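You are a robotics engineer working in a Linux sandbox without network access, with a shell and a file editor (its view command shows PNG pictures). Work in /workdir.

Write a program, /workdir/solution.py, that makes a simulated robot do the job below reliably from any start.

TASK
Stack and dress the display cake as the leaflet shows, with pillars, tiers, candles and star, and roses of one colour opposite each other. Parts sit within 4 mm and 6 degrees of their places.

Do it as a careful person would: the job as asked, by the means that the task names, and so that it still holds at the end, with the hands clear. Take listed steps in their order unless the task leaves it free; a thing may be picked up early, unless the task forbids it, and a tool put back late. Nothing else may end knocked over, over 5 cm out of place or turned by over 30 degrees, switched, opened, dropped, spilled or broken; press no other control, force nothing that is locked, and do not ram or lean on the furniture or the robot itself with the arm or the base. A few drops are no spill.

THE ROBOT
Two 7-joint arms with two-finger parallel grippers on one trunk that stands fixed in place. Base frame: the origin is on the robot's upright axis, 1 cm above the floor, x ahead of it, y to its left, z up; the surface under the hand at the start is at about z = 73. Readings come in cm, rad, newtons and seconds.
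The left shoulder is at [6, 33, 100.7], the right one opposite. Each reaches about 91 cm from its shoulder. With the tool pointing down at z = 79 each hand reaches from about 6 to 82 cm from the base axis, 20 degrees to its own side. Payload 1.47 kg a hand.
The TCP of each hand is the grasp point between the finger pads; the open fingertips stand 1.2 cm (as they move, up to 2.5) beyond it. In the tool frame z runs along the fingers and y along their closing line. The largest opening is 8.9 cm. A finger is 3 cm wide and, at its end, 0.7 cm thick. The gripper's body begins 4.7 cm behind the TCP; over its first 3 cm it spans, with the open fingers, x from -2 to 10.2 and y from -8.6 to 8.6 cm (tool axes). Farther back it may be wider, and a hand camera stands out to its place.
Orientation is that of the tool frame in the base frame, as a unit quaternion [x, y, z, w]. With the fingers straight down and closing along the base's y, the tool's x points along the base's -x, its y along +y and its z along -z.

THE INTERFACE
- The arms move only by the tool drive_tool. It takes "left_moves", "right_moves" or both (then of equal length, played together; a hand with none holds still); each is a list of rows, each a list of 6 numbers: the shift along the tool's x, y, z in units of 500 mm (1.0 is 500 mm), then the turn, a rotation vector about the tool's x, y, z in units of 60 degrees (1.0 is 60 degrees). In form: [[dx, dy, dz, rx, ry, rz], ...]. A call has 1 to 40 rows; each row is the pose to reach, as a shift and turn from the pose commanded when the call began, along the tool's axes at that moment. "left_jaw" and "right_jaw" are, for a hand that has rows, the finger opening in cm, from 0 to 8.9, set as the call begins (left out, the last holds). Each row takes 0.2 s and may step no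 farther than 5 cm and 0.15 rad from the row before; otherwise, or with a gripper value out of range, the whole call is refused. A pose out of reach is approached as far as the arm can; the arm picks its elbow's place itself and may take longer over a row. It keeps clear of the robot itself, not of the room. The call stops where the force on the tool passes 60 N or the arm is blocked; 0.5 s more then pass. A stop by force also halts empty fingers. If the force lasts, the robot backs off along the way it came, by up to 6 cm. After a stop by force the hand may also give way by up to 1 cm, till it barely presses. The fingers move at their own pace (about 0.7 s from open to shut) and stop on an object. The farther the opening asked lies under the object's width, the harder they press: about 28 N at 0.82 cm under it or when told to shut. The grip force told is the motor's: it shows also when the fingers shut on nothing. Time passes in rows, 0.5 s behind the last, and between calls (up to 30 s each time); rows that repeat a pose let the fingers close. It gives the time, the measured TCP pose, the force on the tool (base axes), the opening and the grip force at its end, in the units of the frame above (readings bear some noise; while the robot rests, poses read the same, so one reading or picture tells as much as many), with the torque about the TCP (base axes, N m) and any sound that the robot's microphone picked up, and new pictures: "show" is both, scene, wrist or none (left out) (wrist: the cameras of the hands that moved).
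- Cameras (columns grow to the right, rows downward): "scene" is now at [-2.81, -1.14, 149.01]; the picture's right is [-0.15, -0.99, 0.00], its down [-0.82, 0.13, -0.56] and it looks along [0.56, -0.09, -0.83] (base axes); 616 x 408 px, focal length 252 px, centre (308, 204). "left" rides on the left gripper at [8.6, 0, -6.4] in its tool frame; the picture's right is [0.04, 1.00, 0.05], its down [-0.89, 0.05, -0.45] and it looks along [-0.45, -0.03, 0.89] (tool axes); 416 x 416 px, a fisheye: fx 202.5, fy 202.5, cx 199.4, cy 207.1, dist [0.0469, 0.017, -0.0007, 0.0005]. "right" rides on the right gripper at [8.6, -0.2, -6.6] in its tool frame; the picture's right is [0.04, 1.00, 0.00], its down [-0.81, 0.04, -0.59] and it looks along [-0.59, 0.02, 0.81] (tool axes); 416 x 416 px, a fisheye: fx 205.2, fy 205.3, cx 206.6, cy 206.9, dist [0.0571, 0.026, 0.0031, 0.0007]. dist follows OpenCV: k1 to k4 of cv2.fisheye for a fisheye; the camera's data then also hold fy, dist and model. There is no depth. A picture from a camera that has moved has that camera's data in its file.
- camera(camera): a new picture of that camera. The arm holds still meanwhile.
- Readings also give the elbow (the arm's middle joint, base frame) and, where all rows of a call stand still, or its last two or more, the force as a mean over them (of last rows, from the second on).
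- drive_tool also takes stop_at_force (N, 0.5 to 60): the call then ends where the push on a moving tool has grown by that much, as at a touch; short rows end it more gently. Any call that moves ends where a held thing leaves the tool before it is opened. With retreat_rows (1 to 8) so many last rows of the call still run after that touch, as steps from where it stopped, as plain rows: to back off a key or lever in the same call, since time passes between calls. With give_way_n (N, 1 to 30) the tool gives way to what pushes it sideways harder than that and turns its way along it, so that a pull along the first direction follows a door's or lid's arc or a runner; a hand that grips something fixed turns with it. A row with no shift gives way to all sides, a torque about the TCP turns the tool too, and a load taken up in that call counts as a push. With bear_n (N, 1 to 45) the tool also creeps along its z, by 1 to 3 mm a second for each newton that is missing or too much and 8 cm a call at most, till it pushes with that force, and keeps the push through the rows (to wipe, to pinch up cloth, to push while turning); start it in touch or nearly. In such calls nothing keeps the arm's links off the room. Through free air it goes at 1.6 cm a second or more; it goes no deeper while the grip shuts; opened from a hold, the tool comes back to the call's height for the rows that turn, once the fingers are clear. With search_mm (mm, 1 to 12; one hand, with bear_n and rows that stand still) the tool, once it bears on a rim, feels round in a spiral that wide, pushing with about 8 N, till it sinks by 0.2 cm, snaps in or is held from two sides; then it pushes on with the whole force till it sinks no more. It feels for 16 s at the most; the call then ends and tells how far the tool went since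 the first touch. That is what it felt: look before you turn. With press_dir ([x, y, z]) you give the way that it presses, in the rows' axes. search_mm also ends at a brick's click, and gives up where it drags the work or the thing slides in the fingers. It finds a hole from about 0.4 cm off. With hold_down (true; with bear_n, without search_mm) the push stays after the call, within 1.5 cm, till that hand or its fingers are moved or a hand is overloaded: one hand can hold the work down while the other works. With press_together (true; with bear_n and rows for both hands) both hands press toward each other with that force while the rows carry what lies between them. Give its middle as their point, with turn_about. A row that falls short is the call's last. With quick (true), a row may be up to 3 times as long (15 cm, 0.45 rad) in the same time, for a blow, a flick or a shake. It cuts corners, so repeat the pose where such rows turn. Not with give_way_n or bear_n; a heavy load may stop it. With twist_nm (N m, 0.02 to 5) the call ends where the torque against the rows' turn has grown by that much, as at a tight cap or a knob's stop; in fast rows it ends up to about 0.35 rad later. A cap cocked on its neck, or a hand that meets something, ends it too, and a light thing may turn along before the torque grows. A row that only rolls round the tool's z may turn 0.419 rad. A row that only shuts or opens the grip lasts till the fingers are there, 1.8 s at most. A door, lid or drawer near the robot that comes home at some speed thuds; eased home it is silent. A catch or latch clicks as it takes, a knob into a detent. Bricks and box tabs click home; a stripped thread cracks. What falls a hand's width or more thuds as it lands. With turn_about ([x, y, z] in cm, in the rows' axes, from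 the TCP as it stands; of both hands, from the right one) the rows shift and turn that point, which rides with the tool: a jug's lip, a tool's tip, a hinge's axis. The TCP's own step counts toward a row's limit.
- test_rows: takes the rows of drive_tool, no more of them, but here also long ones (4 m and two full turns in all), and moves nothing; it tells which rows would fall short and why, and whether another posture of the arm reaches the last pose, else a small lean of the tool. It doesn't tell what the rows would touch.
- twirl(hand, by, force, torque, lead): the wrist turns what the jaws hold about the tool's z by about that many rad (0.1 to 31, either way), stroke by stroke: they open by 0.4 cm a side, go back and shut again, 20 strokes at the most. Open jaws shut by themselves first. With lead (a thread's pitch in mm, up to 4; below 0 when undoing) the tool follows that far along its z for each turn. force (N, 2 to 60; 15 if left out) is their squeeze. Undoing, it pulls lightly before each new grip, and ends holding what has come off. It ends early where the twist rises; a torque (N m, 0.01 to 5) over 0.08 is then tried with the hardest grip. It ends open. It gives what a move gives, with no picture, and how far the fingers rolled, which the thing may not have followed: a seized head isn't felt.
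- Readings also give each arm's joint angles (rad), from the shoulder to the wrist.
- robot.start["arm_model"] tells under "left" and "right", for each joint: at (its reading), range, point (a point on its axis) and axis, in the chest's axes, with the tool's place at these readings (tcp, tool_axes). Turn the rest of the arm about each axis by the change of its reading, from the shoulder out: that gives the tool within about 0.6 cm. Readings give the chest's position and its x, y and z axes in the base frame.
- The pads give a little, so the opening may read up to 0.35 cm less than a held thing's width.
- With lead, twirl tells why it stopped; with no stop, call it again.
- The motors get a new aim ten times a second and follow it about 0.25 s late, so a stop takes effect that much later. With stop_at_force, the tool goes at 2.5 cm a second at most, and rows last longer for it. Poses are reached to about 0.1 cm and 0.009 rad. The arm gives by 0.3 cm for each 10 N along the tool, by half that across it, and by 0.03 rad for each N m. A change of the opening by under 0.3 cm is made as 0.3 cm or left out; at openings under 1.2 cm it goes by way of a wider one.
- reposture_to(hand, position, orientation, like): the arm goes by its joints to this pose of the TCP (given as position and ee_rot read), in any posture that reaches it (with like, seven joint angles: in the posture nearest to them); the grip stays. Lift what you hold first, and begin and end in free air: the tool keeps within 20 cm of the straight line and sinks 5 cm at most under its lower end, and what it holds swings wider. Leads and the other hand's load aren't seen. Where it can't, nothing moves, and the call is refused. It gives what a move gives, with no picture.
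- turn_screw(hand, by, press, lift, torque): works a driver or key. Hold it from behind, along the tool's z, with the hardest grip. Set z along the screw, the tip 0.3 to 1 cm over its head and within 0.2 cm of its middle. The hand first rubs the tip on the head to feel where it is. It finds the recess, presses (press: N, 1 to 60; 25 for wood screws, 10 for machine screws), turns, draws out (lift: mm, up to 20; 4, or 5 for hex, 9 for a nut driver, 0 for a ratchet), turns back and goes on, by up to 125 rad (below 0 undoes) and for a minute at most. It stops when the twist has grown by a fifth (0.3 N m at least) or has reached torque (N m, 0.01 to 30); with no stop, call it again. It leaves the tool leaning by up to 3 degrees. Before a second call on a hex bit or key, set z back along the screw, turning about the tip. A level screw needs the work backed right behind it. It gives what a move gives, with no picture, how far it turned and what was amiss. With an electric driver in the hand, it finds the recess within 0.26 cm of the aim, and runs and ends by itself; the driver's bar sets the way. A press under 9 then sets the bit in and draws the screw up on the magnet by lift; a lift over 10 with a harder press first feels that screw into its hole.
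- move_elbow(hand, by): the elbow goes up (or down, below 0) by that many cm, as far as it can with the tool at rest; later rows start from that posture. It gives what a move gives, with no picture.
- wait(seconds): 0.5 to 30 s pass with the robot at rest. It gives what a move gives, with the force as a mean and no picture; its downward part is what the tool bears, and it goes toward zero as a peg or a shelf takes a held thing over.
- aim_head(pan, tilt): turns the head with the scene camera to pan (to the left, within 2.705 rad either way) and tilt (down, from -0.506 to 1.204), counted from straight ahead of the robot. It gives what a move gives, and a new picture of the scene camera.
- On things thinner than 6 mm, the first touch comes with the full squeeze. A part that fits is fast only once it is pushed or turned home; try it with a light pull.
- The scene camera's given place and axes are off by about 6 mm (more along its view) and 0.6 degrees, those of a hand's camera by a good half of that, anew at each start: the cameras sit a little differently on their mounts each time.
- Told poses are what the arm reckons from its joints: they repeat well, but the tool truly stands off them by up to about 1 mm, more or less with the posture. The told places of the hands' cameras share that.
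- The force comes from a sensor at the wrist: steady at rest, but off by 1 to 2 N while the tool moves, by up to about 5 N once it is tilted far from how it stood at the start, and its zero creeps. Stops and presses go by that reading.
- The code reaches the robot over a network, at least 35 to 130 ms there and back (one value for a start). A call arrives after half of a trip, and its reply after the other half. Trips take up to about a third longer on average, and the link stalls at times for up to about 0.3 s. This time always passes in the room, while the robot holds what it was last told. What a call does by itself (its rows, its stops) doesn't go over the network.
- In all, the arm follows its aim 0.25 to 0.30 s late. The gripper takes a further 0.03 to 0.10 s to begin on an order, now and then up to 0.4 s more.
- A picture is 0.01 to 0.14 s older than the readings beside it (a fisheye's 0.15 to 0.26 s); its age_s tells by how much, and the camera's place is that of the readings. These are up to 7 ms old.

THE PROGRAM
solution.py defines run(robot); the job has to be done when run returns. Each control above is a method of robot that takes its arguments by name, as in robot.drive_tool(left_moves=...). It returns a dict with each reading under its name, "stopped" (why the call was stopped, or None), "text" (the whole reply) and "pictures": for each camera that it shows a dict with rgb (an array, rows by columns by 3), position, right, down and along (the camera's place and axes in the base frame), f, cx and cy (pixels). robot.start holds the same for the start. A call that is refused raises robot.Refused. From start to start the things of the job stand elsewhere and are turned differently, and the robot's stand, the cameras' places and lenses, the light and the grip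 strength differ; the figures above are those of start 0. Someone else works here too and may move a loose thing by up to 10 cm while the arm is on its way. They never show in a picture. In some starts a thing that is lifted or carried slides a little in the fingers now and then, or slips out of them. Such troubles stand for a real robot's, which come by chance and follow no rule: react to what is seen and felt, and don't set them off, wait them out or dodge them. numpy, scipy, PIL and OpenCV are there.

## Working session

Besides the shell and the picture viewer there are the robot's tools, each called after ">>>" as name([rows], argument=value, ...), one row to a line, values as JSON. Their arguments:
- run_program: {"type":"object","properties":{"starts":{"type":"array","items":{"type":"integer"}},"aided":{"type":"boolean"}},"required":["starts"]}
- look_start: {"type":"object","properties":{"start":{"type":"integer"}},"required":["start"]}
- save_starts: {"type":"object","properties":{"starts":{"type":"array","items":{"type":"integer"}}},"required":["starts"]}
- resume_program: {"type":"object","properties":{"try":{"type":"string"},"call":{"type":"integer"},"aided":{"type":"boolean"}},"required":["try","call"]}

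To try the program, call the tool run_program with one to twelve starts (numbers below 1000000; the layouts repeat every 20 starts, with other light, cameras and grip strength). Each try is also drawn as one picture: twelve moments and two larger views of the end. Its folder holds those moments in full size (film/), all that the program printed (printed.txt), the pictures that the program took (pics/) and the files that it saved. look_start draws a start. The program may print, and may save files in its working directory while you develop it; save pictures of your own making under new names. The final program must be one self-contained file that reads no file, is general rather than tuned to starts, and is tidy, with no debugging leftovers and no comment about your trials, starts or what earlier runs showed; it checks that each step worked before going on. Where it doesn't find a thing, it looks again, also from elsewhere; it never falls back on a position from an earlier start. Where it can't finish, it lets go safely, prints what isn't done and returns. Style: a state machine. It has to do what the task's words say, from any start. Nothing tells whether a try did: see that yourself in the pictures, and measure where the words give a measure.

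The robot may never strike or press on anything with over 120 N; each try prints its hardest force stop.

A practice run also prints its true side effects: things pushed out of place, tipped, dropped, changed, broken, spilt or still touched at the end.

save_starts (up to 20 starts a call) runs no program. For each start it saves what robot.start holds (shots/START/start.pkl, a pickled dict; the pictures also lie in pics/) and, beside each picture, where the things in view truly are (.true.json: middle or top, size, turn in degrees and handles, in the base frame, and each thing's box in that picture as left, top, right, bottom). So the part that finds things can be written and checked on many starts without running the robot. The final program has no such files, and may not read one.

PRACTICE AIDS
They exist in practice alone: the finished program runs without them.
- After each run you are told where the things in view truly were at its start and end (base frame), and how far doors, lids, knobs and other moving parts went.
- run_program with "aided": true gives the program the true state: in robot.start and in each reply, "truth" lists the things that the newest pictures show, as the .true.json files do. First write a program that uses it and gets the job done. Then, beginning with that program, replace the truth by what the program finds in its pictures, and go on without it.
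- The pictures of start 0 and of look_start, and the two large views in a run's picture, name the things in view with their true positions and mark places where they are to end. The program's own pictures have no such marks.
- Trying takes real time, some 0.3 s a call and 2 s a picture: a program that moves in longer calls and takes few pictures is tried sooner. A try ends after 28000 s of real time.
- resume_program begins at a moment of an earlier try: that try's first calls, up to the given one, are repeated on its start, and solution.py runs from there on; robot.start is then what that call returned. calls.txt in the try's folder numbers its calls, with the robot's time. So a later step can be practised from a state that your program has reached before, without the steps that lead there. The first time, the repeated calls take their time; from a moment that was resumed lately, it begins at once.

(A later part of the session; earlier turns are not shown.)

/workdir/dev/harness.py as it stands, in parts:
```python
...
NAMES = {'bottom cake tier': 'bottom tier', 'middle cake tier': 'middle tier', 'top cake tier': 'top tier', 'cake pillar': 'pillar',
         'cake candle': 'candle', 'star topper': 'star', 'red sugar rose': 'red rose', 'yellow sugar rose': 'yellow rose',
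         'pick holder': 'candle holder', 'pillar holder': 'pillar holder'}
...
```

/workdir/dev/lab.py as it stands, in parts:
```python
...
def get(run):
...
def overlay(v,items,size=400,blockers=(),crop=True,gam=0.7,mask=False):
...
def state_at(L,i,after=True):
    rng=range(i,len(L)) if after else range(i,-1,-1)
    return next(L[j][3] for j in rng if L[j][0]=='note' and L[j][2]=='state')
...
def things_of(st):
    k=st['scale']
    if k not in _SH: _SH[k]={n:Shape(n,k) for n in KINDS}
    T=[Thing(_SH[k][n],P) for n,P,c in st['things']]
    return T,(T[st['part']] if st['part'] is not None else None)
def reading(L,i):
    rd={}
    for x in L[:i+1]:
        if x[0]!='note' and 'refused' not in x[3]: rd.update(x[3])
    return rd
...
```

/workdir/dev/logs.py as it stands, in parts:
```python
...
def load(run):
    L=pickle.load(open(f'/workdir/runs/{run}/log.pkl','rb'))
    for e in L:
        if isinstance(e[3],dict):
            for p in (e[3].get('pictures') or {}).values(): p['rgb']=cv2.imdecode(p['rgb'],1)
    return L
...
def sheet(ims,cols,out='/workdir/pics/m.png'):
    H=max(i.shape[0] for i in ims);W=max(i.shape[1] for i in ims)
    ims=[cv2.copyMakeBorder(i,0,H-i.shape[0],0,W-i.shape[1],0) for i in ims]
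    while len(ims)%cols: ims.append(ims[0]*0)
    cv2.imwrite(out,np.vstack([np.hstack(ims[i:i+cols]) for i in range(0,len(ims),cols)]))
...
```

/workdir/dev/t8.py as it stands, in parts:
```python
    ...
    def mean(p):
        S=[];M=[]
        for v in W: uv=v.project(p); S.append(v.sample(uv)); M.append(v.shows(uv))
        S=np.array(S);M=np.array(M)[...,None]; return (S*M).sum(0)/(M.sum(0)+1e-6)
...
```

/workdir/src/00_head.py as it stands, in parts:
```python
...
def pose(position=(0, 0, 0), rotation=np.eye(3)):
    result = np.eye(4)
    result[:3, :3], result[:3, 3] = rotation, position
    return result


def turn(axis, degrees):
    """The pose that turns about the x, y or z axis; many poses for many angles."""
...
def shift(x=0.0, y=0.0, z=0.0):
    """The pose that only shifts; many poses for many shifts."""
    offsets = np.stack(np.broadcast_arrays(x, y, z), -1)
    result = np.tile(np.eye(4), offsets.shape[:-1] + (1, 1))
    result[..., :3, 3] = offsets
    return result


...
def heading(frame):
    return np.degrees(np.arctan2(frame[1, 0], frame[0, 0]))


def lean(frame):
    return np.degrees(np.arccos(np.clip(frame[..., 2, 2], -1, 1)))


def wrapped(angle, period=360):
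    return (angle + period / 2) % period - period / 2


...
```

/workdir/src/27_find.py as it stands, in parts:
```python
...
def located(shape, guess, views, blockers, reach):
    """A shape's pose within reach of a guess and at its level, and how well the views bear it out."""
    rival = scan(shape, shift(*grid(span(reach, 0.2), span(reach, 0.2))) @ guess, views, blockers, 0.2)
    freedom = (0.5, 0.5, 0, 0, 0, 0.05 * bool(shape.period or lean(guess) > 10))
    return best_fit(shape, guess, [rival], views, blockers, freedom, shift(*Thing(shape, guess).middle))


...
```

>>> run_program(starts=[1,2,3,4,5,6], aided=true)

```text
start 1: the program ran to its end; ended at 1474 s after 811 calls; force stops 0; side effects: none; picture: runs/012_start1/film.png
truly, at the start (base frame, cm): bottom cake tier middle [58.2, -5.3, 78.5], turned -91.0 degrees; cake pillar middle [41.5, 22.2, 80.0], turned -78.0 degrees; cake pillar middle [47.2, 23.1, 80.0], turned 68.0 degrees; cake pillar middle [42.5, 16.5, 80.0], turned -47.0 degrees; cake pillar middle [48.1, 17.4, 80.0], turned -58.0 degrees; yellow sugar rose middle [76.6, -25.3, 76.7], turned 45.0 degrees; red sugar rose middle [71.7, 0.3, 76.7], turned -132.0 degrees; yellow sugar rose middle [75.0, -5.9, 76.7], turned 33.0 degrees; red sugar rose middle [76.4, -31.3, 76.7], turned 26.0 degrees; middle cake tier middle [59.1, 18.0, 79.1], turned -69.0 degrees; top cake tier middle [39.8, 5.0, 77.2], turned -47.0 degrees; cake candle middle [57.9, -20.4, 79.8], turned 4.0 degrees; cake candle middle [57.9, -25.2, 79.8], turned -32.0 degrees; cake candle middle [63.7, -20.5, 79.8], turned -41.0 degrees; cake candle middle [63.6, -30.1, 79.8], turned 137.0 degrees; star topper middle [63.6, -25.3, 79.8],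 turned 31.0 degrees
truly, at the end (base frame, cm): bottom cake tier middle [58.2, -5.3, 78.5], turned -91.0 degrees; cake pillar middle [61.1, -2.5, 82.9], turned -76.0 degrees; cake pillar middle [55.2, -8.1, 82.9], turned 74.0 degrees; cake pillar middle [55.3, -2.3, 82.9], turned -58.0 degrees; red sugar rose middle [58.1, -11.7, 82.1], turned -108.0 degrees; yellow sugar rose middle [51.8, -5.2, 82.1], turned -1.0 degrees; red sugar rose middle [58.3, 1.1, 82.1], turned 8.0 degrees; middle cake tier middle [58.1, -5.3, 90.3], turned -91.0 degrees; top cake tier middle [58.1, -5.3, 94.0], turned -49.0 degrees; cake candle middle [58.0, -9.2, 94.1], turned 115.0 degrees; cake candle middle [58.1, -1.3, 94.1], turned 104.0 degrees; cake candle middle [35.6, -6.0, 75.5], turned -164.0 degrees; cake candle middle [62.0, -5.3, 94.1], turned -174.0 degrees; star topper middle [58.0, -5.3, 98.6], turned 89.0 degrees; candy stick middle [46.4, 42.1, 78.3], turned 10.0 degrees; lollipop middle [53.7, 36.5, 78.9], turned -87.0 degrees
miss 218 yel; miss 226 yel; miss 617 can; miss 625 can; miss 633 can; miss 641 can; miss 649 can; miss 657 can; miss 665 can; miss 673 can; miss 681 can; miss 689 can; slid 728 can [ 0.15 -0.05 -0.07]; miss 738 can; miss 746 can; miss 754 can; miss 762 can; miss 770 can; miss 778 can; miss 786 can; miss 794 can; miss 802 can; miss 810 can; miss 818 can; miss 826 can; miss 834 can; miss 842 can; miss 850 can; slid 853 can [ 0.14  0.02 -0.  ]; miss 863 can; miss 871 can; miss 879 can; insert: the candle does not go in
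set_down: the candle had to be set down
LOST candle [35.6, -6.0, 75.5] 92
The cake is stacked and dressed.

start 2: the program ran to its end; ended at 1045 s after 617 calls; force stops 0; side effects: none; picture: runs/012_start2/film.png
truly, at the start (base frame, cm): bottom cake tier middle [57.2, -2.9, 77.9], turned -95.0 degrees; cake pillar middle [38.0, 26.9, 79.3], turned 166.0 degrees; cake pillar middle [43.7, 27.3, 79.3], turned 109.0 degrees; cake pillar middle [38.4, 21.2, 79.3], turned 75.0 degrees; cake pillar middle [44.1, 21.6, 79.3], turned 8.0 degrees; yellow sugar rose middle [37.2, -37.7, 76.1], turned 120.0 degrees; red sugar rose middle [33.4, -8.9, 76.1], turned 123.0 degrees; yellow sugar rose middle [42.5, -9.2, 76.1], turned -159.0 degrees; red sugar rose middle [59.3, -39.7, 76.1], turned -112.0 degrees; middle cake tier middle [63.6, 19.5, 78.4], turned -80.0 degrees; top cake tier middle [42.1, 3.2, 76.5], turned 155.0 degrees; cake candle middle [52.5, -19.2, 79.1], turned -40.0 degrees; cake candle middle [53.0, -23.9, 79.1], turned 136.0 degrees; cake candle middle [58.2, -18.6, 79.1], turned -80.0 degrees; cake candle middle [59.2, -28.1, 79.1], turned -87.0 degrees; star topper middle [58.7, -23.4, 79.2], turned 168.0 degrees
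truly, at the end (base frame, cm): bottom cake tier middle [57.2, -2.9, 77.9], turned -95.0 degrees; cake pillar middle [54.6, 0.2, 82.2], turned 158.0 degrees; cake pillar middle [54.0, -5.5, 82.2], turned 111.0 degrees; cake pillar middle [59.7, -6.0, 82.2], turned 72.0 degrees; yellow sugar rose middle [50.9, -2.3, 81.5], turned 144.0 degrees; red sugar rose middle [57.8, 3.4, 81.5], turned 120.0 degrees; red sugar rose middle [56.6, -9.2, 81.5], turned -57.0 degrees; middle cake tier middle [57.1, -2.9, 89.5], turned -6.0 degrees; top cake tier middle [57.2, -2.9, 93.3], turned 154.0 degrees; cake candle middle [56.7, -6.8, 93.4], turned -84.0 degrees; cake candle middle [53.2, -2.5, 93.4], turned 168.0 degrees; cake candle middle [57.5, 1.0, 93.4], turned -48.0 degrees; cake candle middle [61.1, -3.4, 93.4], turned 6.0 degrees; star topper middle [57.2, -2.9, 97.8], turned 87.0 degrees; candy stick middle [39.1, 41.7, 77.2], turned 112.0 degrees; lollipop middle [45.1, 42.9, 77.8], turned -68.0 degrees
locate: the middle tier is no longer where it was
miss 558 can; miss 566 can; slid 640 can [ 0.03  0.   -0.01]; slid 732 sta [-0.08 -0.06 -0.08]; The cake is stacked and dressed.

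start 3: the program ran to its end; ended at 1340 s after 741 calls; force stops 0; side effects: none; picture: runs/012_start3/film.png
truly, at the start (base frame, cm): bottom cake tier middle [52.0, -7.2, 76.6], turned -97.0 degrees; cake pillar middle [60.3, 14.3, 78.1], turned -75.0 degrees; cake pillar middle [66.1, 14.3, 78.1], turned -59.0 degrees; cake pillar middle [60.3, 8.5, 78.1], turned -74.0 degrees; cake pillar middle [66.1, 8.5, 78.1], turned -118.0 degrees; yellow sugar rose middle [65.5, -21.6, 74.9], turned 93.0 degrees; red sugar rose middle [34.9, -31.1, 74.9], turned 33.0 degrees; yellow sugar rose middle [29.6, -6.3, 74.9], turned -26.0 degrees; red sugar rose middle [41.8, -39.0, 74.9], turned 89.0 degrees; middle cake tier middle [45.8, 19.1, 77.2], turned -78.0 degrees; top cake tier middle [35.4, -17.2, 75.3], turned 179.0 degrees; cake candle middle [46.7, -22.7, 77.9], turned -61.0 degrees; cake candle middle [47.4, -27.4, 77.9], turned -19.0 degrees; cake candle middle [52.4, -21.9, 77.9], turned -146.0 degrees; cake candle middle [53.8, -31.4, 77.9], turned 163.0 degrees; star topper middle [53.1, -26.6, 77.9], turned -102.0 degrees
truly, at the end (base frame, cm): bottom cake tier middle [52.0, -7.2, 76.6], turned -97.0 degrees; cake pillar middle [54.5, -10.4, 81.0], turned -83.0 degrees; cake pillar middle [55.1, -4.8, 81.0], turned -60.0 degrees; cake pillar middle [48.7, -9.7, 81.0], turned -80.0 degrees; cake pillar middle [49.4, -4.1, 81.0], turned -112.0 degrees; red sugar rose middle [52.8, -1.0, 80.2], turned 81.0 degrees; yellow sugar rose middle [45.6, -6.5, 80.2], turned -28.0 degrees; red sugar rose middle [51.2, -13.5, 80.2], turned 113.0 degrees; middle cake tier middle [51.9, -7.2, 88.3], turned -97.0 degrees; top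 cake tier middle [51.8, -7.2, 92.1], turned 177.0 degrees; cake candle middle [55.8, -7.6, 92.2], turned -50.0 degrees; cake candle middle [52.3, -3.3, 92.2], turned 99.0 degrees; cake candle middle [51.4, -11.1, 92.2], turned -26.0 degrees; cake candle middle [28.7, -6.8, 73.7], turned 60.0 degrees; star topper middle [53.1, -26.6, 77.9], turned -102.0 degrees; lollipop middle [44.1, 35.1, 77.1], turned -130.0 degrees
slid 584 can [ 0.01  0.02 -0.15]; miss 594 can; miss 638 can; miss 646 can; miss 654 can; miss 662 can; slid 665 can [ 0.21  0.08 -0.19]; miss 675 can; miss 683 can; miss 691 can; miss 699 can; miss 707 can; miss 715 can; miss 723 can; miss 731 can; miss 739 can; miss 747 can; miss 755 can; miss 763 can; miss 771 can; miss 779 can; insert: the candle does not go in
set_down: the candle had to be set down
LOST candle [55.8, -7.6, 92.2] 0
inspect: the candle is not in its seat
LOST candle [55.8, -7.6, 92.2] 0
choose: no hand can bring the candle to its seat
choose: no hand can bring the candle to its seat
choose: no hand can bring the candle to its seat
choose: no hand can bring the candle to its seat
choose: no hand can bring the candle to its seat
choose: no hand can bring the candle to its seat
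choose: no hand can bring the candle to its seat
choose: no hand can bring the candle to its seat
choose: no hand can bring the candle to its seat
Not done: candle

start 4: the program ran to its end; ended at 954 s after 561 calls; force stops 0; side effects: none; picture: runs/012_start4/film.png
truly, at the start (base frame, cm): bottom cake tier middle [53.3, -3.4, 76.6], turned 93.0 degrees; cake pillar middle [60.5, 22.1, 78.1], turned -78.0 degrees; cake pillar middle [66.3, 22.7, 78.1], turned 68.0 degrees; cake pillar middle [61.2, 16.4, 78.1], turned 145.0 degrees; cake pillar middle [66.9, 17.0, 78.1], turned -92.0 degrees; yellow sugar rose middle [36.2, -1.2, 74.9], turned -133.0 degrees; red sugar rose middle [62.1, -14.8, 74.9], turned 9.0 degrees; yellow sugar rose middle [42.9, -21.3, 74.9], turned 130.0 degrees; red sugar rose middle [60.0, -41.0, 74.9], turned 134.0 degrees; middle cake tier middle [46.7, 16.4, 77.2], turned -94.0 degrees; top cake tier middle [40.8, -29.9, 75.3], turned 97.0 degrees; cake candle middle [60.4, -21.4, 77.9], turned 64.0 degrees; cake candle middle [60.1, -26.2, 77.9], turned 135.0 degrees; cake candle middle [66.2, -21.9, 77.9], turned -37.0 degrees; cake candle middle [65.4, -31.4, 77.9], turned 123.0 degrees; star topper middle [65.8, -26.6, 77.9], turned -102.0 degrees
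truly, at the end (base frame, cm): bottom cake tier middle [53.3, -3.5, 76.6], turned 93.0 degrees; cake pillar middle [50.5, -6.4, 81.0], turned -104.0 degrees; cake pillar middle [50.2, -0.8, 81.0], turned 47.0 degrees; yellow sugar rose middle [47.0, -3.8, 80.2], turned -137.0 degrees; red sugar rose middle [53.0, 2.8, 80.2], turned 20.0 degrees; red sugar rose middle [53.6, -9.8, 80.2], turned -144.0 degrees; middle cake tier middle [53.2, -3.4, 88.3], turned -88.0 degrees; top cake tier middle [53.2, -3.4, 92.0], turned 99.0 degrees; cake candle middle [53.0, 0.4, 92.1], turned 176.0 degrees; cake candle middle [53.3, -7.3, 92.1], turned 82.0 degrees; cake candle middle [49.3, -3.6, 92.1], turned 30.0 degrees; cake candle middle [57.1, -3.2, 92.1], turned -170.0 degrees; star topper middle [53.1, -3.4, 96.6], turned -87.0 degrees; candy stick middle [38.9, 41.5, 76.3], turned 38.0 degrees; lollipop middle [45.5, 42.3, 76.8], turned -73.0 degrees; lollipop middle [46.8, 38.1, 76.8], turned -73.0 degrees
The cake is stacked and dressed.

start 5: the program ran to its end; ended at 604 s after 407 calls; force stops 0; side effects: none; picture: runs/012_start5/film.png
truly, at the start (base frame, cm): bottom cake tier middle [61.1, -4.8, 78.0], turned -75.0 degrees; cake pillar middle [60.2, 17.0, 79.4], turned 61.0 degrees; cake pillar middle [66.0, 16.7, 79.4], turned -121.0 degrees; cake pillar middle [59.9, 11.2, 79.4], turned -59.0 degrees; cake pillar middle [65.7, 10.9, 79.4], turned 94.0 degrees; yellow sugar rose middle [45.4, 0.8, 76.2], turned 56.0 degrees; red sugar rose middle [55.2, -17.1, 76.2], turned -111.0 degrees; yellow sugar rose middle [83.9, -34.1, 76.2], turned 58.0 degrees; red sugar rose middle [40.3, -8.9, 76.2], turned 95.0 degrees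; middle cake tier middle [45.0, 17.8, 78.5], turned -66.0 degrees; top cake tier middle [42.6, -19.4, 76.6], turned -110.0 degrees; cake candle middle [56.9, -22.7, 79.2], turned 114.0 degrees; cake candle middle [58.1, -27.4, 79.2], turned -43.0 degrees; cake candle middle [62.5, -21.3, 79.2], turned -18.0 degrees; cake candle middle [64.9, -30.6, 79.2], turned -173.0 degrees; star topper middle [63.7, -25.9, 79.2], turned 56.0 degrees
truly, at the end (base frame, cm): bottom cake tier middle [61.3, -4.7, 78.0], turned -75.0 degrees; cake pillar middle [64.8, -6.8, 82.3], turned 45.0 degrees; cake pillar middle [63.3, -1.2, 82.3], turned -108.0 degrees; cake pillar middle [59.2, -8.3, 82.3], turned -60.0 degrees; cake pillar middle [57.7, -2.7, 82.3], turned 76.0 degrees; yellow sugar rose middle [55.2, -6.4, 81.6], turned 56.0 degrees; red sugar rose middle [59.6, 1.3, 81.6], turned -25.0 degrees; yellow sugar rose middle [67.4, -3.0, 81.6], turned 59.0 degrees; red sugar rose middle [63.0, -10.8, 81.6], turned 96.0 degrees; middle cake tier middle [43.8, 12.2, 78.5], turned -66.0 degrees; top cake tier middle [42.6, -19.4, 76.6], turned -110.0 degrees; cake candle middle [56.9, -22.7, 79.2], turned 114.0 degrees; cake candle middle [58.1, -27.4, 79.2], turned -43.0 degrees; cake candle middle [62.5, -21.3, 79.2], turned -18.0 degrees; cake candle middle [64.9, -30.6, 79.2], turned -173.0 degrees; star topper middle [63.7, -25.9, 79.2], turned 56.0 degrees
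second look 0.3974877865730246 [ 0.00272758  0.00711277 -0.00227201] 0.551722082680722 [ 0.04043797 -0.00037749  0.01677825]
grasp: the middle tier is no longer where it was
search: reposture_to was refused: it found no way there; nothing moved
search: reposture_to was refused: it found no way there; nothing moved
search: reposture_to was refused: it found no way there; nothing moved
search: reposture_to was refused: it found no way there; nothing moved
search: reposture_to was refused: it found no way there; nothing moved
search: reposture_to was refused: it found no way there; nothing moved
search: reposture_to was refused: it found no way there; nothing moved
search: reposture_to was refused: it found no way there; nothing moved
search: reposture_to was refused: it found no way there; nothing moved
search: reposture_to was refused: it found no way there; nothing moved
search: reposture_to was refused: it found no way there; nothing moved
Not done: middle tier, top tier, candle, candle, candle, candle, star

start 6: the program ran to its end; ended at 1210 s after 714 calls; force stops 0; side effects: none; picture: runs/012_start6/film.png
truly, at the start (base frame, cm): bottom cake tier middle [57.2, -8.9, 78.3], turned -87.0 degrees; cake pillar middle [57.6, -25.8, 79.8], turned -51.0 degrees; cake pillar middle [62.8, -28.3, 79.8], turned -169.0 degrees; cake pillar middle [55.1, -30.9, 79.8], turned -41.0 degrees; cake pillar middle [60.3, -33.5, 79.8], turned -122.0 degrees; yellow sugar rose middle [39.3, -3.6, 76.5], turned -67.0 degrees; red sugar rose middle [71.0, -8.3, 76.5], turned 166.0 degrees; yellow sugar rose middle [53.3, -45.1, 76.5], turned 171.0 degrees; red sugar rose middle [44.4, -25.9, 76.5], turned 29.0 degrees; middle cake tier middle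 [48.2, 15.6, 78.9], turned -48.0 degrees; top cake tier middle [37.9, -40.0, 76.9], turned -137.0 degrees; cake candle middle [69.0, 12.7, 79.5], turned 84.0 degrees; cake candle middle [65.8, 9.0, 79.5], turned 142.0 degrees; cake candle middle [73.3, 8.9, 79.5], turned 51.0 degrees; cake candle middle [67.0, 1.6, 79.5], turned 24.0 degrees; star topper middle [70.2, 5.3, 79.6], turned -37.0 degrees
truly, at the end (base frame, cm): bottom cake tier middle [57.2, -8.9, 78.3], turned -87.0 degrees; cake pillar middle [54.2, -6.1, 82.7], turned -53.0 degrees; cake pillar middle [54.5, -11.8, 82.7], turned -162.0 degrees; yellow sugar rose middle [51.0, -9.1, 81.9], turned -65.0 degrees; red sugar rose middle [57.0, -2.6, 81.9], turned -81.0 degrees; yellow sugar rose middle [63.6, -8.6, 81.9], turned -180.0 degrees; red sugar rose middle [57.5, -15.2, 81.9], turned 31.0 degrees; middle cake tier middle [57.2, -8.9, 90.0], turned -86.0 degrees; top cake tier middle [57.3, -8.8, 93.7], turned -153.0 degrees; cake candle middle [61.2, -8.6, 93.8], turned 81.0 degrees; cake candle middle [57.5, -12.7, 93.8], turned -117.0 degrees; cake candle middle [56.9, -4.9, 93.8], turned 5.0 degrees; cake candle middle [40.9, 7.3, 75.3], turned -31.0 degrees; star topper middle [57.3, -8.8, 98.3], turned -85.0 degrees; candy stick middle [50.2, 36.7, 78.1], turned 34.0 degrees; lollipop middle [57.2, 34.9, 78.8], turned -94.0 degrees
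slid 410 mid [-0.13 -0.02 -0.03]; slid 554 can [-0.29  0.01  0.52]; miss 564 can; miss 573 can; miss 581 can; miss 589 can; miss 597 can; miss 605 can; miss 613 can; miss 621 can; miss 629 can; miss 637 can; miss 680 can; miss 688 can; miss 696 can; miss 704 can; miss 712 can; slid 750 can [ 0.6   0.03 -0.73]; carry: no room to put the candle in
carry: no room to put the candle in
carry: no room to put the candle in
carry: no room to put the candle in
set_down: the candle had to be set down
LOST candle [40.9, 7.3, 75.3] 92
slid 860 sta [-0.02  0.01  0.03]; The cake is stacked and dressed.
```

```bash
cd /workdir/dev; cat > ob.py <<'E'
"ob.py cols size run:i,i run:i : overlays of part and all near things"
from lab import *
ims=[]
for spec in sys.argv[3:]:
    run,idx=spec.split(':'); L,V,cams=get(run)
    for i in map(int,idx.split(',')):
        v=[x for x in V if x.i<=i][-1]; st=state_at(L,v.i); T,p=things_of(st); S=st['seat'][:3,3]
        base=[t for t in T if t is not p and 'tier' in t.shape.name and t.pose[2,3]<S[2]-.5 and norm((t.middle-S)[:2])<9][-1:]
        base=[max([t for t in T if t is not p and 'tier' in t.shape.name and t.pose[2,3]<S[2]-.5 and norm((t.middle-S)[:2])<9],key=lambda t:t.pose[2,3])]
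        ims.append(overlay(v,[(t.shape,t.pose) for t in [p]+base],int(sys.argv[2]),T))
        o=f'{run} {v.i} '
        for q in [p]+base:
            c=(q.pose@shift(z=q.shape.height/2))[:3,3]; ts=[t for t in v.truth or [] if NAMES.get(t['name'])==q.shape.name]
            t=min(ts,key=lambda t:norm(np.array(t['centre'])-c),default=None); o+=f"| est {c} {lean(q.pose):.0f} {heading(q.pose):.1f} true {t and (t['centre'],t['tilt'],t['yaw'])}"
        print(o)
logs.sheet(ims,int(sys.argv[1]))
E
python ob.py 3 450 012_start1:617,738 012_start3:638,675 012_start6:564,680; python - <<'E'
from lab import *
L=logs.load('012_start5'); n=0
for i,e in enumerate(L):
    if e[0]=='reposture_to' and 'refused' in e[3] and n<4:
        h=e[2]['hand']; n+=1; r=reading(L,i-1); print(i,h,np.array(r[h+'_position']),np.array(e[2]['position']),np.array(r[h+'_joint angles']),np.array(e[2]['like']))
E
```

```text
012_start1 610 | est [58.03 -9.32 99.32] 0 -165.8 true ([58.1, -9.4, 99.5], 0, 110.0)| est [58.12 -5.36 90.25] 0 -0.2 true ([58.1, -5.3, 90.3], 0, -91.0)
012_start1 731 | est [54.24 -5.36 99.35] 0 118.9 true ([54.2, -5.3, 99.5], 1, -11.0)| est [58.2  -5.42 90.25] 0 -1.1 true ([58.1, -5.3, 90.3], 0, -91.0)
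012_start3 631 | est [47.94 -6.68 98.46] 0 7.6 true ([48.1, -6.8, 98.7], 0, 72.0)| est [51.83 -7.05 88.35] 0 -3.5 true ([51.9, -7.2, 88.3], 0, -97.0)
012_start3 668 | est [47.94 -7.52 98.39] 0 22.4 true ([48.0, -7.6, 98.5], 2, 87.0)| est [51.82 -7.03 88.35] 0 4.4 true ([51.9, -7.2, 88.3], 0, -97.0)
012_start6 557 | est [ 57.52 -12.77  99.12] 0 149.6 true ([57.6, -13.4, 99.4], 3, -118.0)| est [57.24 -8.9  90.03] 0 5.7 true ([57.2, -8.9, 90.0], 0, -87.0)
012_start6 673 | est [ 56.94  -4.9  100.13] 0 5.0 true ([57.0, -4.7, 100.3], 0, 7.0)| est [57.21 -8.92 90.03] 0 2.2 true ([57.3, -8.9, 90.0], 0, -87.0)
95 right [ 83.24 -34.25  94.42] [66.87 -3.26 94.33] [ 0.12  0.79 -0.27  1.17  0.5   0.74  2.56] [ 0.27  0.42  0.22  1.76 -0.39  0.48 -2.65]
96 right [ 83.24 -34.25  94.42] [ 77.42 -19.99  93.42] [ 0.12  0.79 -0.27  1.17  0.5   0.74  2.56] [ 0.2   0.61 -0.02  1.46  0.05  0.61 -0.05]
429 left [ 30.01  35.97 135.7 ] [ 30.01  35.97 139.7 ] [-0.17 -0.24  0.03  1.    0.01  2.37  2.49] [-0.12  0.04 -0.12  0.47  0.1   2.63  2.48]
431 left [ 29.97  36.58 137.86] [ 30.01  35.97 139.7 ] [-0.18 -0.1  -0.01  0.74  0.06  2.5   2.48] [-0.12  0.04 -0.12  0.47  0.1   2.63  2.48]
```

View /workdir/pics/m.png

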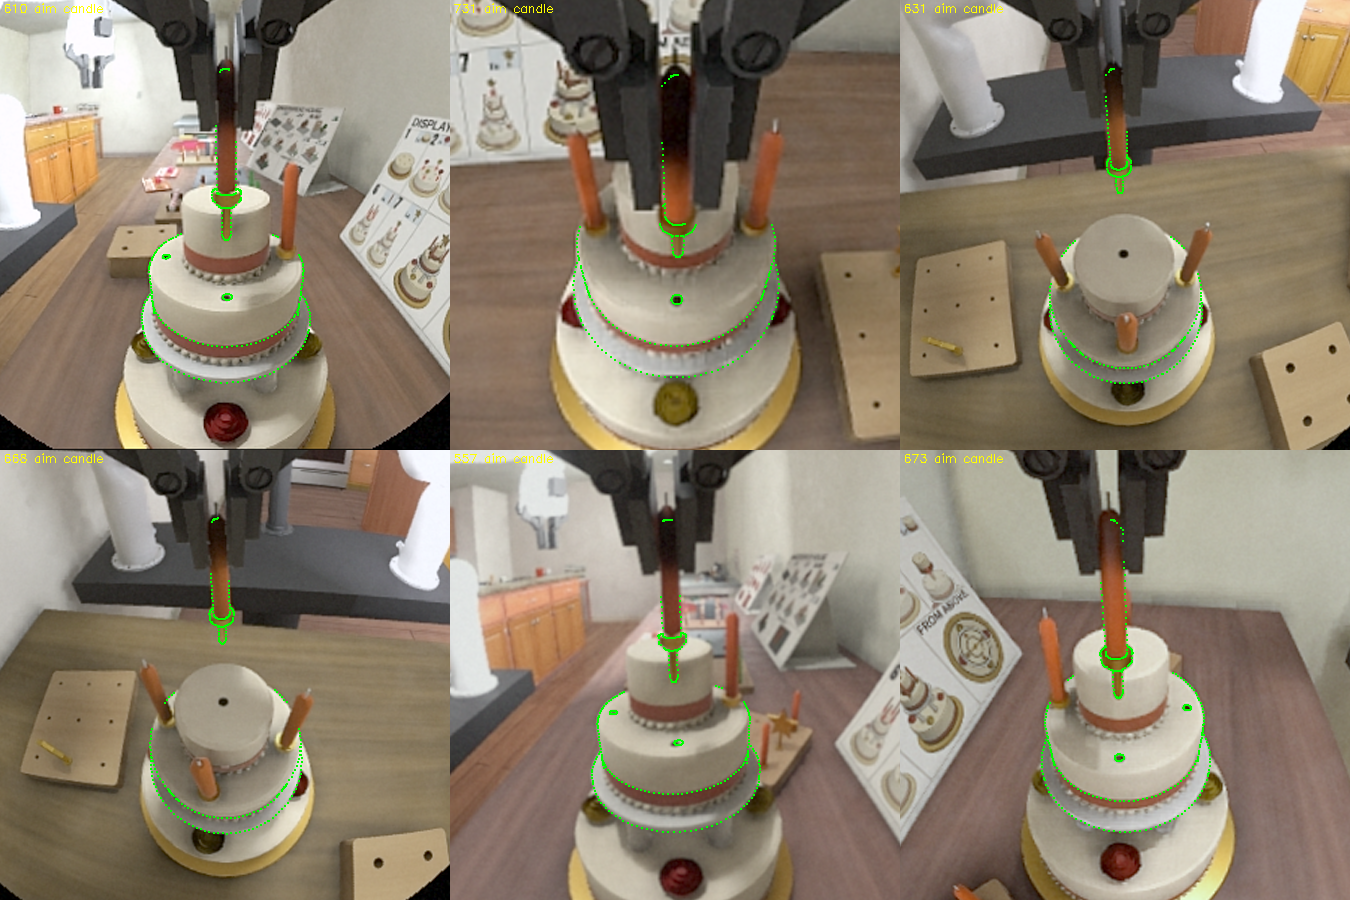

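```bash
cd /workdir/dev; cat > ms.py <<'E'
"ms.py run from to : the stops of insertions"
from lab import *
L=logs.load(sys.argv[1]); a,b=int(sys.argv[2]),int(sys.argv[3])
for i,(n,tag,kw,r) in enumerate(L):
    if a<=i<=b and n=='drive_tool' and tag.startswith('insert') and (r['stopped'] or L[i+1][0]=='note' and L[i+1][3]['next']=='RELEASE'):
        j=max(j for j in range(i) if L[j][0]=='note' and L[j][2]=='state'); st=L[j][3]; h=st['arm']; T,p=things_of(st)
        tp=lambda rd:pose(rd[h+'_position'],Rotation.from_quat(rd[h+'_ee_rot']).as_matrix())
        P=tp(r)@inv(tp(reading(L,j)))@p.pose; d=(P-st['seat'])[:3,3]-(0,0,p.shape.peg)
        print(i,tag[7:10],'leg',i-j-1,'tip',P[:2,3],'off',d,'F',np.array(r[h+'_contact_force'])-reading(L,j)[h+'_contact_force'],(r['stopped'] or '')[8:18],len(kw[h+'_moves']))
E
python ms.py 012_start1 560 800; python ms.py 012_start6 670 730; python ms.py 012_start2 540 700
```

```text
578 can leg 4 tip [58.16 -1.34] off [-0.03  0.07 -1.67] F [0.1 0.1 0. ]  5
614 can leg 2 tip [58.11 -9.38] off [ 0.01 -0.06 -0.17] F [0.1 0.  0.6] in row 13  16
622 can leg 2 tip [58.14 -9.56] off [ 0.01 -0.23 -0.12] F [ 0.  -0.2  0.2] in row 12  16
630 can leg 2 tip [58.38 -9.09] off [ 0.07  0.23 -0.15] F [-0.4  0.   0.6] in row 13  16
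638 can leg 2 tip [58.53 -9.47] off [ 0.21 -0.17 -0.2 ] F [ 0.  -0.2  0.8] in row 13  16
646 can leg 2 tip [57.97 -9.37] off [-0.21 -0.06 -0.21] F [-0.1  0.   0. ] in row 14  16
654 can leg 2 tip [58.65 -9.22] off [ 0.23  0.12 -0.28] F [0.3 0.  0.6] in row 16  16
662 can leg 2 tip [58.08 -9.27] off [-0.24  0.06 -0.26] F [ 0.  -0.2  0.5] in row 14  16
670 can leg 2 tip [58.47 -9.68] off [ 0.33 -0.34 -0.27] F [ 0.  -0.2  0.6] in row 15  16
678 can leg 2 tip [57.81 -9.73] off [-0.33 -0.4  -0.19] F [ 0.1 -0.1  0.5] in row 15  16
686 can leg 2 tip [58.53 -8.96] off [ 0.25  0.36 -0.22] F [0.1 0.  0.2] in row 13  16
696 can leg 4 tip [58.05 -8.91] off [-0.23  0.41 -1.71] F [-0.3 -0.3  0.2]  5
735 can leg 2 tip [54.27 -5.37] off [ 0.02 -0.03 -0.09] F [0.  0.  0.1] in row 11  16
743 can leg 2 tip [53.94 -5.29] off [-0.29  0.07 -0.15] F [-0.1 -0.2  1.4] in row 14  16
751 can leg 2 tip [54.53 -5.38] off [ 0.3  -0.04 -0.08] F [-0.1 -0.1  0.3] in row 12  16
759 can leg 2 tip [54.1  -5.58] off [-0.14 -0.28 -0.09] F [-0.2 -0.3  0.7] in row 12  16
767 can leg 2 tip [54.04 -5.05] off [-0.2   0.27 -0.16] F [0.1 0.2 0.7] in row 13  16
775 can leg 2 tip [54.34 -5.52] off [ 0.12 -0.18 -0.08] F [-0.3 -0.1  0.3] in row 12  16
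783 can leg 2 tip [54.42 -5.15] off [ 0.18  0.19 -0.14] F [ 0.  -0.2  0.7] in row 12  16
791 can leg 2 tip [53.78 -5.56] off [-0.45 -0.24 -0.15] F [-0.2 -0.1  0.6] in row 13  16
799 can leg 2 tip [53.76 -5.08] off [-0.46  0.25 -0.14] F [0.1 0.1 0. ] in row 13  16
677 can leg 2 tip [57.09 -4.88] off [ 0.03  0.1  -0.18] F [-0.4  0.1  0.7] in row 13  16
685 can leg 2 tip [57.05 -4.75] off [-0.05  0.24 -0.16] F [-0.1  0.   0.5] in row 13  16
693 can leg 2 tip [57.03 -5.3 ] off [-0.03 -0.34 -0.22] F [0.3 0.3 0.2] in row 13  16
701 can leg 2 tip [56.89 -4.78] off [-0.19  0.2  -0.2 ] F [-0.2  0.4  1.2] in row 15  16
709 can leg 2 tip [57.26 -4.84] off [ 0.18  0.16 -0.19] F [0.1 0.4 0.6] in row 13  16
719 can leg 4 tip [56.88 -5.17] off [-0.19 -0.18 -1.74] F [-0.3  0.1  0.1]  5
555 can leg 2 tip [61.   -3.27] off [ 0.03  0.03 -0.19] F [-0.1  0.4  0.6] in row 13  16
563 can leg 2 tip [60.7  -3.25] off [-0.28  0.05 -0.16] F [0.  0.  0.4] in row 13  16
573 can leg 4 tip [61.26 -3.38] off [ 0.29 -0.1  -1.7 ] F [-0.2  0.   0.5]  5
609 can leg 4 tip [57.5   0.99] off [-0.    0.05 -1.74] F [0.1 0.2 0.2]  5
649 can leg 4 tip [56.65 -6.85] off [ 0.04  0.   -1.7 ] F [0.5 0.6 0.5]  5
685 can leg 4 tip [53.21 -2.5 ] off [-0.03  0.01 -1.75] F [-0.1 -0.1  0.2]  5
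```

```bash
cd /workdir/dev; cat > t26.py <<'E'
from lab import *
import collections
R=collections.defaultdict(list)
for run in [f'012_start{i}' for i in range(1,7)]:
    L,V,cams=get(run); notes=[(i,e[3]) for i,e in enumerate(L) if e[0]=='note' and e[2]=='state']
    for k,(i,st) in enumerate(notes):
        if st['state']=='AIM' and notes[k-2][1]['state']=='GRASP' and st['next']=='INSERT':
            v=[x for x in V if x.i<i][-1]; T,p=things_of(st); S=st['seat'][:3,3]
            if p.shape.soft: continue
            base=max([t for t in T if t is not p and 'tier' in t.shape.name and t.pose[2,3]<S[2]-.5 and norm((t.middle-S)[:2])<9],key=lambda t:t.pose[2,3])
            c=(p.pose@shift(z=p.shape.height/2))[:3,3]; t=min([t for t in v.truth if NAMES.get(t['name'])==p.shape.name],key=lambda t:norm(np.array(t['centre'])-c))
            b=[t for t in v.truth if NAMES.get(t['name'])==base.shape.name][0]
            dy=wrapped(b['yaw']-heading(base.pose),90) if base.shape.period else 0
            Bt=shift(*b['centre'][:2],base.pose[2,3])@turn('z',heading(base.pose)+dy); St=(Bt@inv(base.pose)@st['seat'])[:3,3]
            Rz=turn('z',heading(v.tool@turn('z',90))-90)[:3,:3]; ep=(c-t['centre'])@Rz; eb=(S-St)@Rz; ec=(base.pose-Bt)[:3,3]@Rz
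            ok=notes[k+1][1]['next']=='RELEASE'
            R[p.shape.name[-4:],round(180-lean(v.tool),-1)].append([*ep[:2]*10,*eb[:2]*10,*ec[:2]*10,*(ep-eb)[:2]*10,dy,ok])
            if not ok: print(run,i,p.shape.name,round(180-lean(v.tool)),(ep*10)[:2],(eb*10)[:2],round(dy,1))
for k in sorted(R): a=np.array(R[k]); print(k[0],int(k[1]),len(a),a.mean(0).round(1),a.std(0).round(1)[:-1])
E
python t26.py | tr -s ' '
```

```text
012_start1 212 yellow rose 15 [1.52 0.19] [-0.13 -0.28] 0.0
012_start1 611 candle 45 [0.76 0.69] [-0.63 -0.77] -0.8
012_start2 552 candle 15 [2.04 0.07] [-0.42 -0.54] 0.5
012_start3 632 candle 15 [ 1.74 -1. ] [0.8 1.02] -3.5
012_start6 674 candle 30 [ 1.93 -0.79] [ 0.1 -0.37] 0.8
llar 0 23 [-0. 0. -0.4 -0.3 -0.6 -0.3 0.4 0.3 0.2 1. ] [0.6 0.4 0.4 0.5 0.5 0.6 0.5 0.5 0.8]
llar 10 1 [-0.2 -0.1 -0.7 -0.4 -0.9 -0.5 0.4 0.3 -0.4 1. ] [0. 0. 0. 0. 0. 0. 0. 0. 0.]
ndle 0 4 [-0. -0.3 -0.1 -0.4 -0.1 -0.4 0.1 0.1 -0.3 1. ] [0.2 0.5 0.5 0.5 0.5 0.4 0.4 0.7 0.2]
ndle 10 5 [ 1. 0.6 -0.1 0.5 -0.1 0.3 1.1 0.1 -0.3 0.8] [0.8 0.5 0.8 0.8 0.8 0.5 0.7 0.6 0.6]
ndle 20 3 [ 1.2 -0.4 0.1 0.2 0.2 -0.7 1. -0.6 -1.3 0.7] [0.4 0.5 0.6 0.6 0.6 0.5 0.5 1.1 1.6]
ndle 30 1 [ 1.9 -0.8 0.1 -0.4 0.1 -0.9 1.8 -0.4 0.8 0. ] [0. 0. 0. 0. 0. 0. 0. 0. 0.]
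ndle 40 1 [-0.4 0.6 -0.5 -0.3 -0.5 -0.6 0.1 0.9 0.5 1. ] [0. 0. 0. 0. 0. 0. 0. 0. 0.]
ndle 50 1 [ 0.8 0.7 -0.6 -0.8 -0.6 -0.2 1.4 1.5 -0.8 0. ] [0. 0. 0. 0. 0. 0. 0. 0. 0.]
rose 0 3 [ 0.6 -0. -0.2 -0.3 -0.4 -0.5 0.9 0.3 0.2 1. ] [0.5 0.3 0.3 0.8 0.3 0.5 0.8 0.5 0.3]
rose 10 5 [-1.7 -0. -0.8 -0.2 -0.7 0.1 -0.9 0.2 0.1 1. ] [0.7 0.5 0.5 0.7 0.6 0.7 0.5 0.5 0.4]
rose 20 10 [-0.6 0.3 -0.3 0.1 -0.4 0.1 -0.3 0.3 0.1 0.9] [1.2 0.4 0.6 0.7 0.5 0.7 0.8 0.6 0.3]
rose 30 6 [-0.6 -0.1 -0.2 -0.5 -0.1 -0.5 -0.4 0.4 0.2 1. ] [0.9 0.4 0.6 0.4 0.4 0.2 1.3 0.5 0.3]
star 0 2 [-0.2 -0.3 -0.6 0.3 -0.6 0.3 0.4 -0.6 0. 1. ] [0.2 0.5 0.2 0.5 0.2 0.5 0. 0.1 0. ]
```

```bash
cd /workdir/dev; cat > t27.py <<'E'
from lab import *
import collections
R=collections.defaultdict(list); ims=[]
for run in [f'012_start{i}' for i in range(1,7)]:
    L,V,cams=get(run); notes=[(i,e[3]) for i,e in enumerate(L) if e[0]=='note' and e[2]=='state']
    for k,(i,st) in enumerate(notes):
        if st['state']=='GRASP' and st['next']=='CARRY':
            vs=[x for x in V if x.i<i][-3:]; T,p=things_of(notes[k-2][1]); B=[t for t in T if t is not p]
            if p.shape.soft: continue
            t=min([t for t in vs[0].truth if NAMES.get(t['name'])==p.shape.name],key=lambda t:norm(np.array(t['centre'])-p.middle))
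            Rz=turn('z',heading(vs[1].tool@turn('z',90))-90)[:3,:3]; P=p.pose; row=[((P[:3,3]-t['centre'])@Rz*10)[0]]
            for v in vs[:2]:
                P,s=located(p.shape,P,[v],B,0.5); row.append(((P[:3,3]-t['centre'])@Rz*10)[0])
            pit=int(round((180-lean(v.tool))/15)*15); R[p.shape.name[-4:],pit].append(row)
            if abs(row[2])>1.3 and sum(n==p.shape.name[-4:] for n,_ in ims)<4: ims.append((p.shape.name[-4:],overlay(vs[1],[(p.shape,shift(*t['centre'][:2],P[2,3])@turn('z',heading(P)))],380,B)))
for k in sorted(R): a=np.array(R[k]); print(k[0],int(k[1]),len(a),a.mean(0).round(1),a.std(0).round(1))
logs.sheet([i for n,i in sorted(ims,key=lambda x:x[0])],4)
E
python t27.py | tr -s ' '
```

```text
llar 0 23 [-0.2 0.2 0.1] [0.4 0.6 0.6]
llar 15 1 [-0.7 -1.2 -0.3] [0. 0. 0.]
ndle 0 6 [-0. 0.2 0.3] [0.5 0.7 0.6]
ndle 15 10 [-0. 0.2 0.3] [0.9 1.1 1. ]
ndle 30 1 [0.1 0.7 2. ] [0. 0. 0.]
ndle 45 3 [-0.2 0.5 0.3] [0.2 0.9 1.1]
rose 0 3 [0.2 0.5 0.4] [0.1 0.2 0.2]
rose 15 15 [-0.5 -0.1 -0.7] [0.9 0.9 1.1]
rose 30 6 [ 0.6 0.5 -0.5] [0.6 0.3 0.9]
star 0 3 [-0.8 -0.3 -0.2] [0.1 0.4 0.4]
star 15 1 [-0.1 0.2 0.6] [0. 0. 0.]
```

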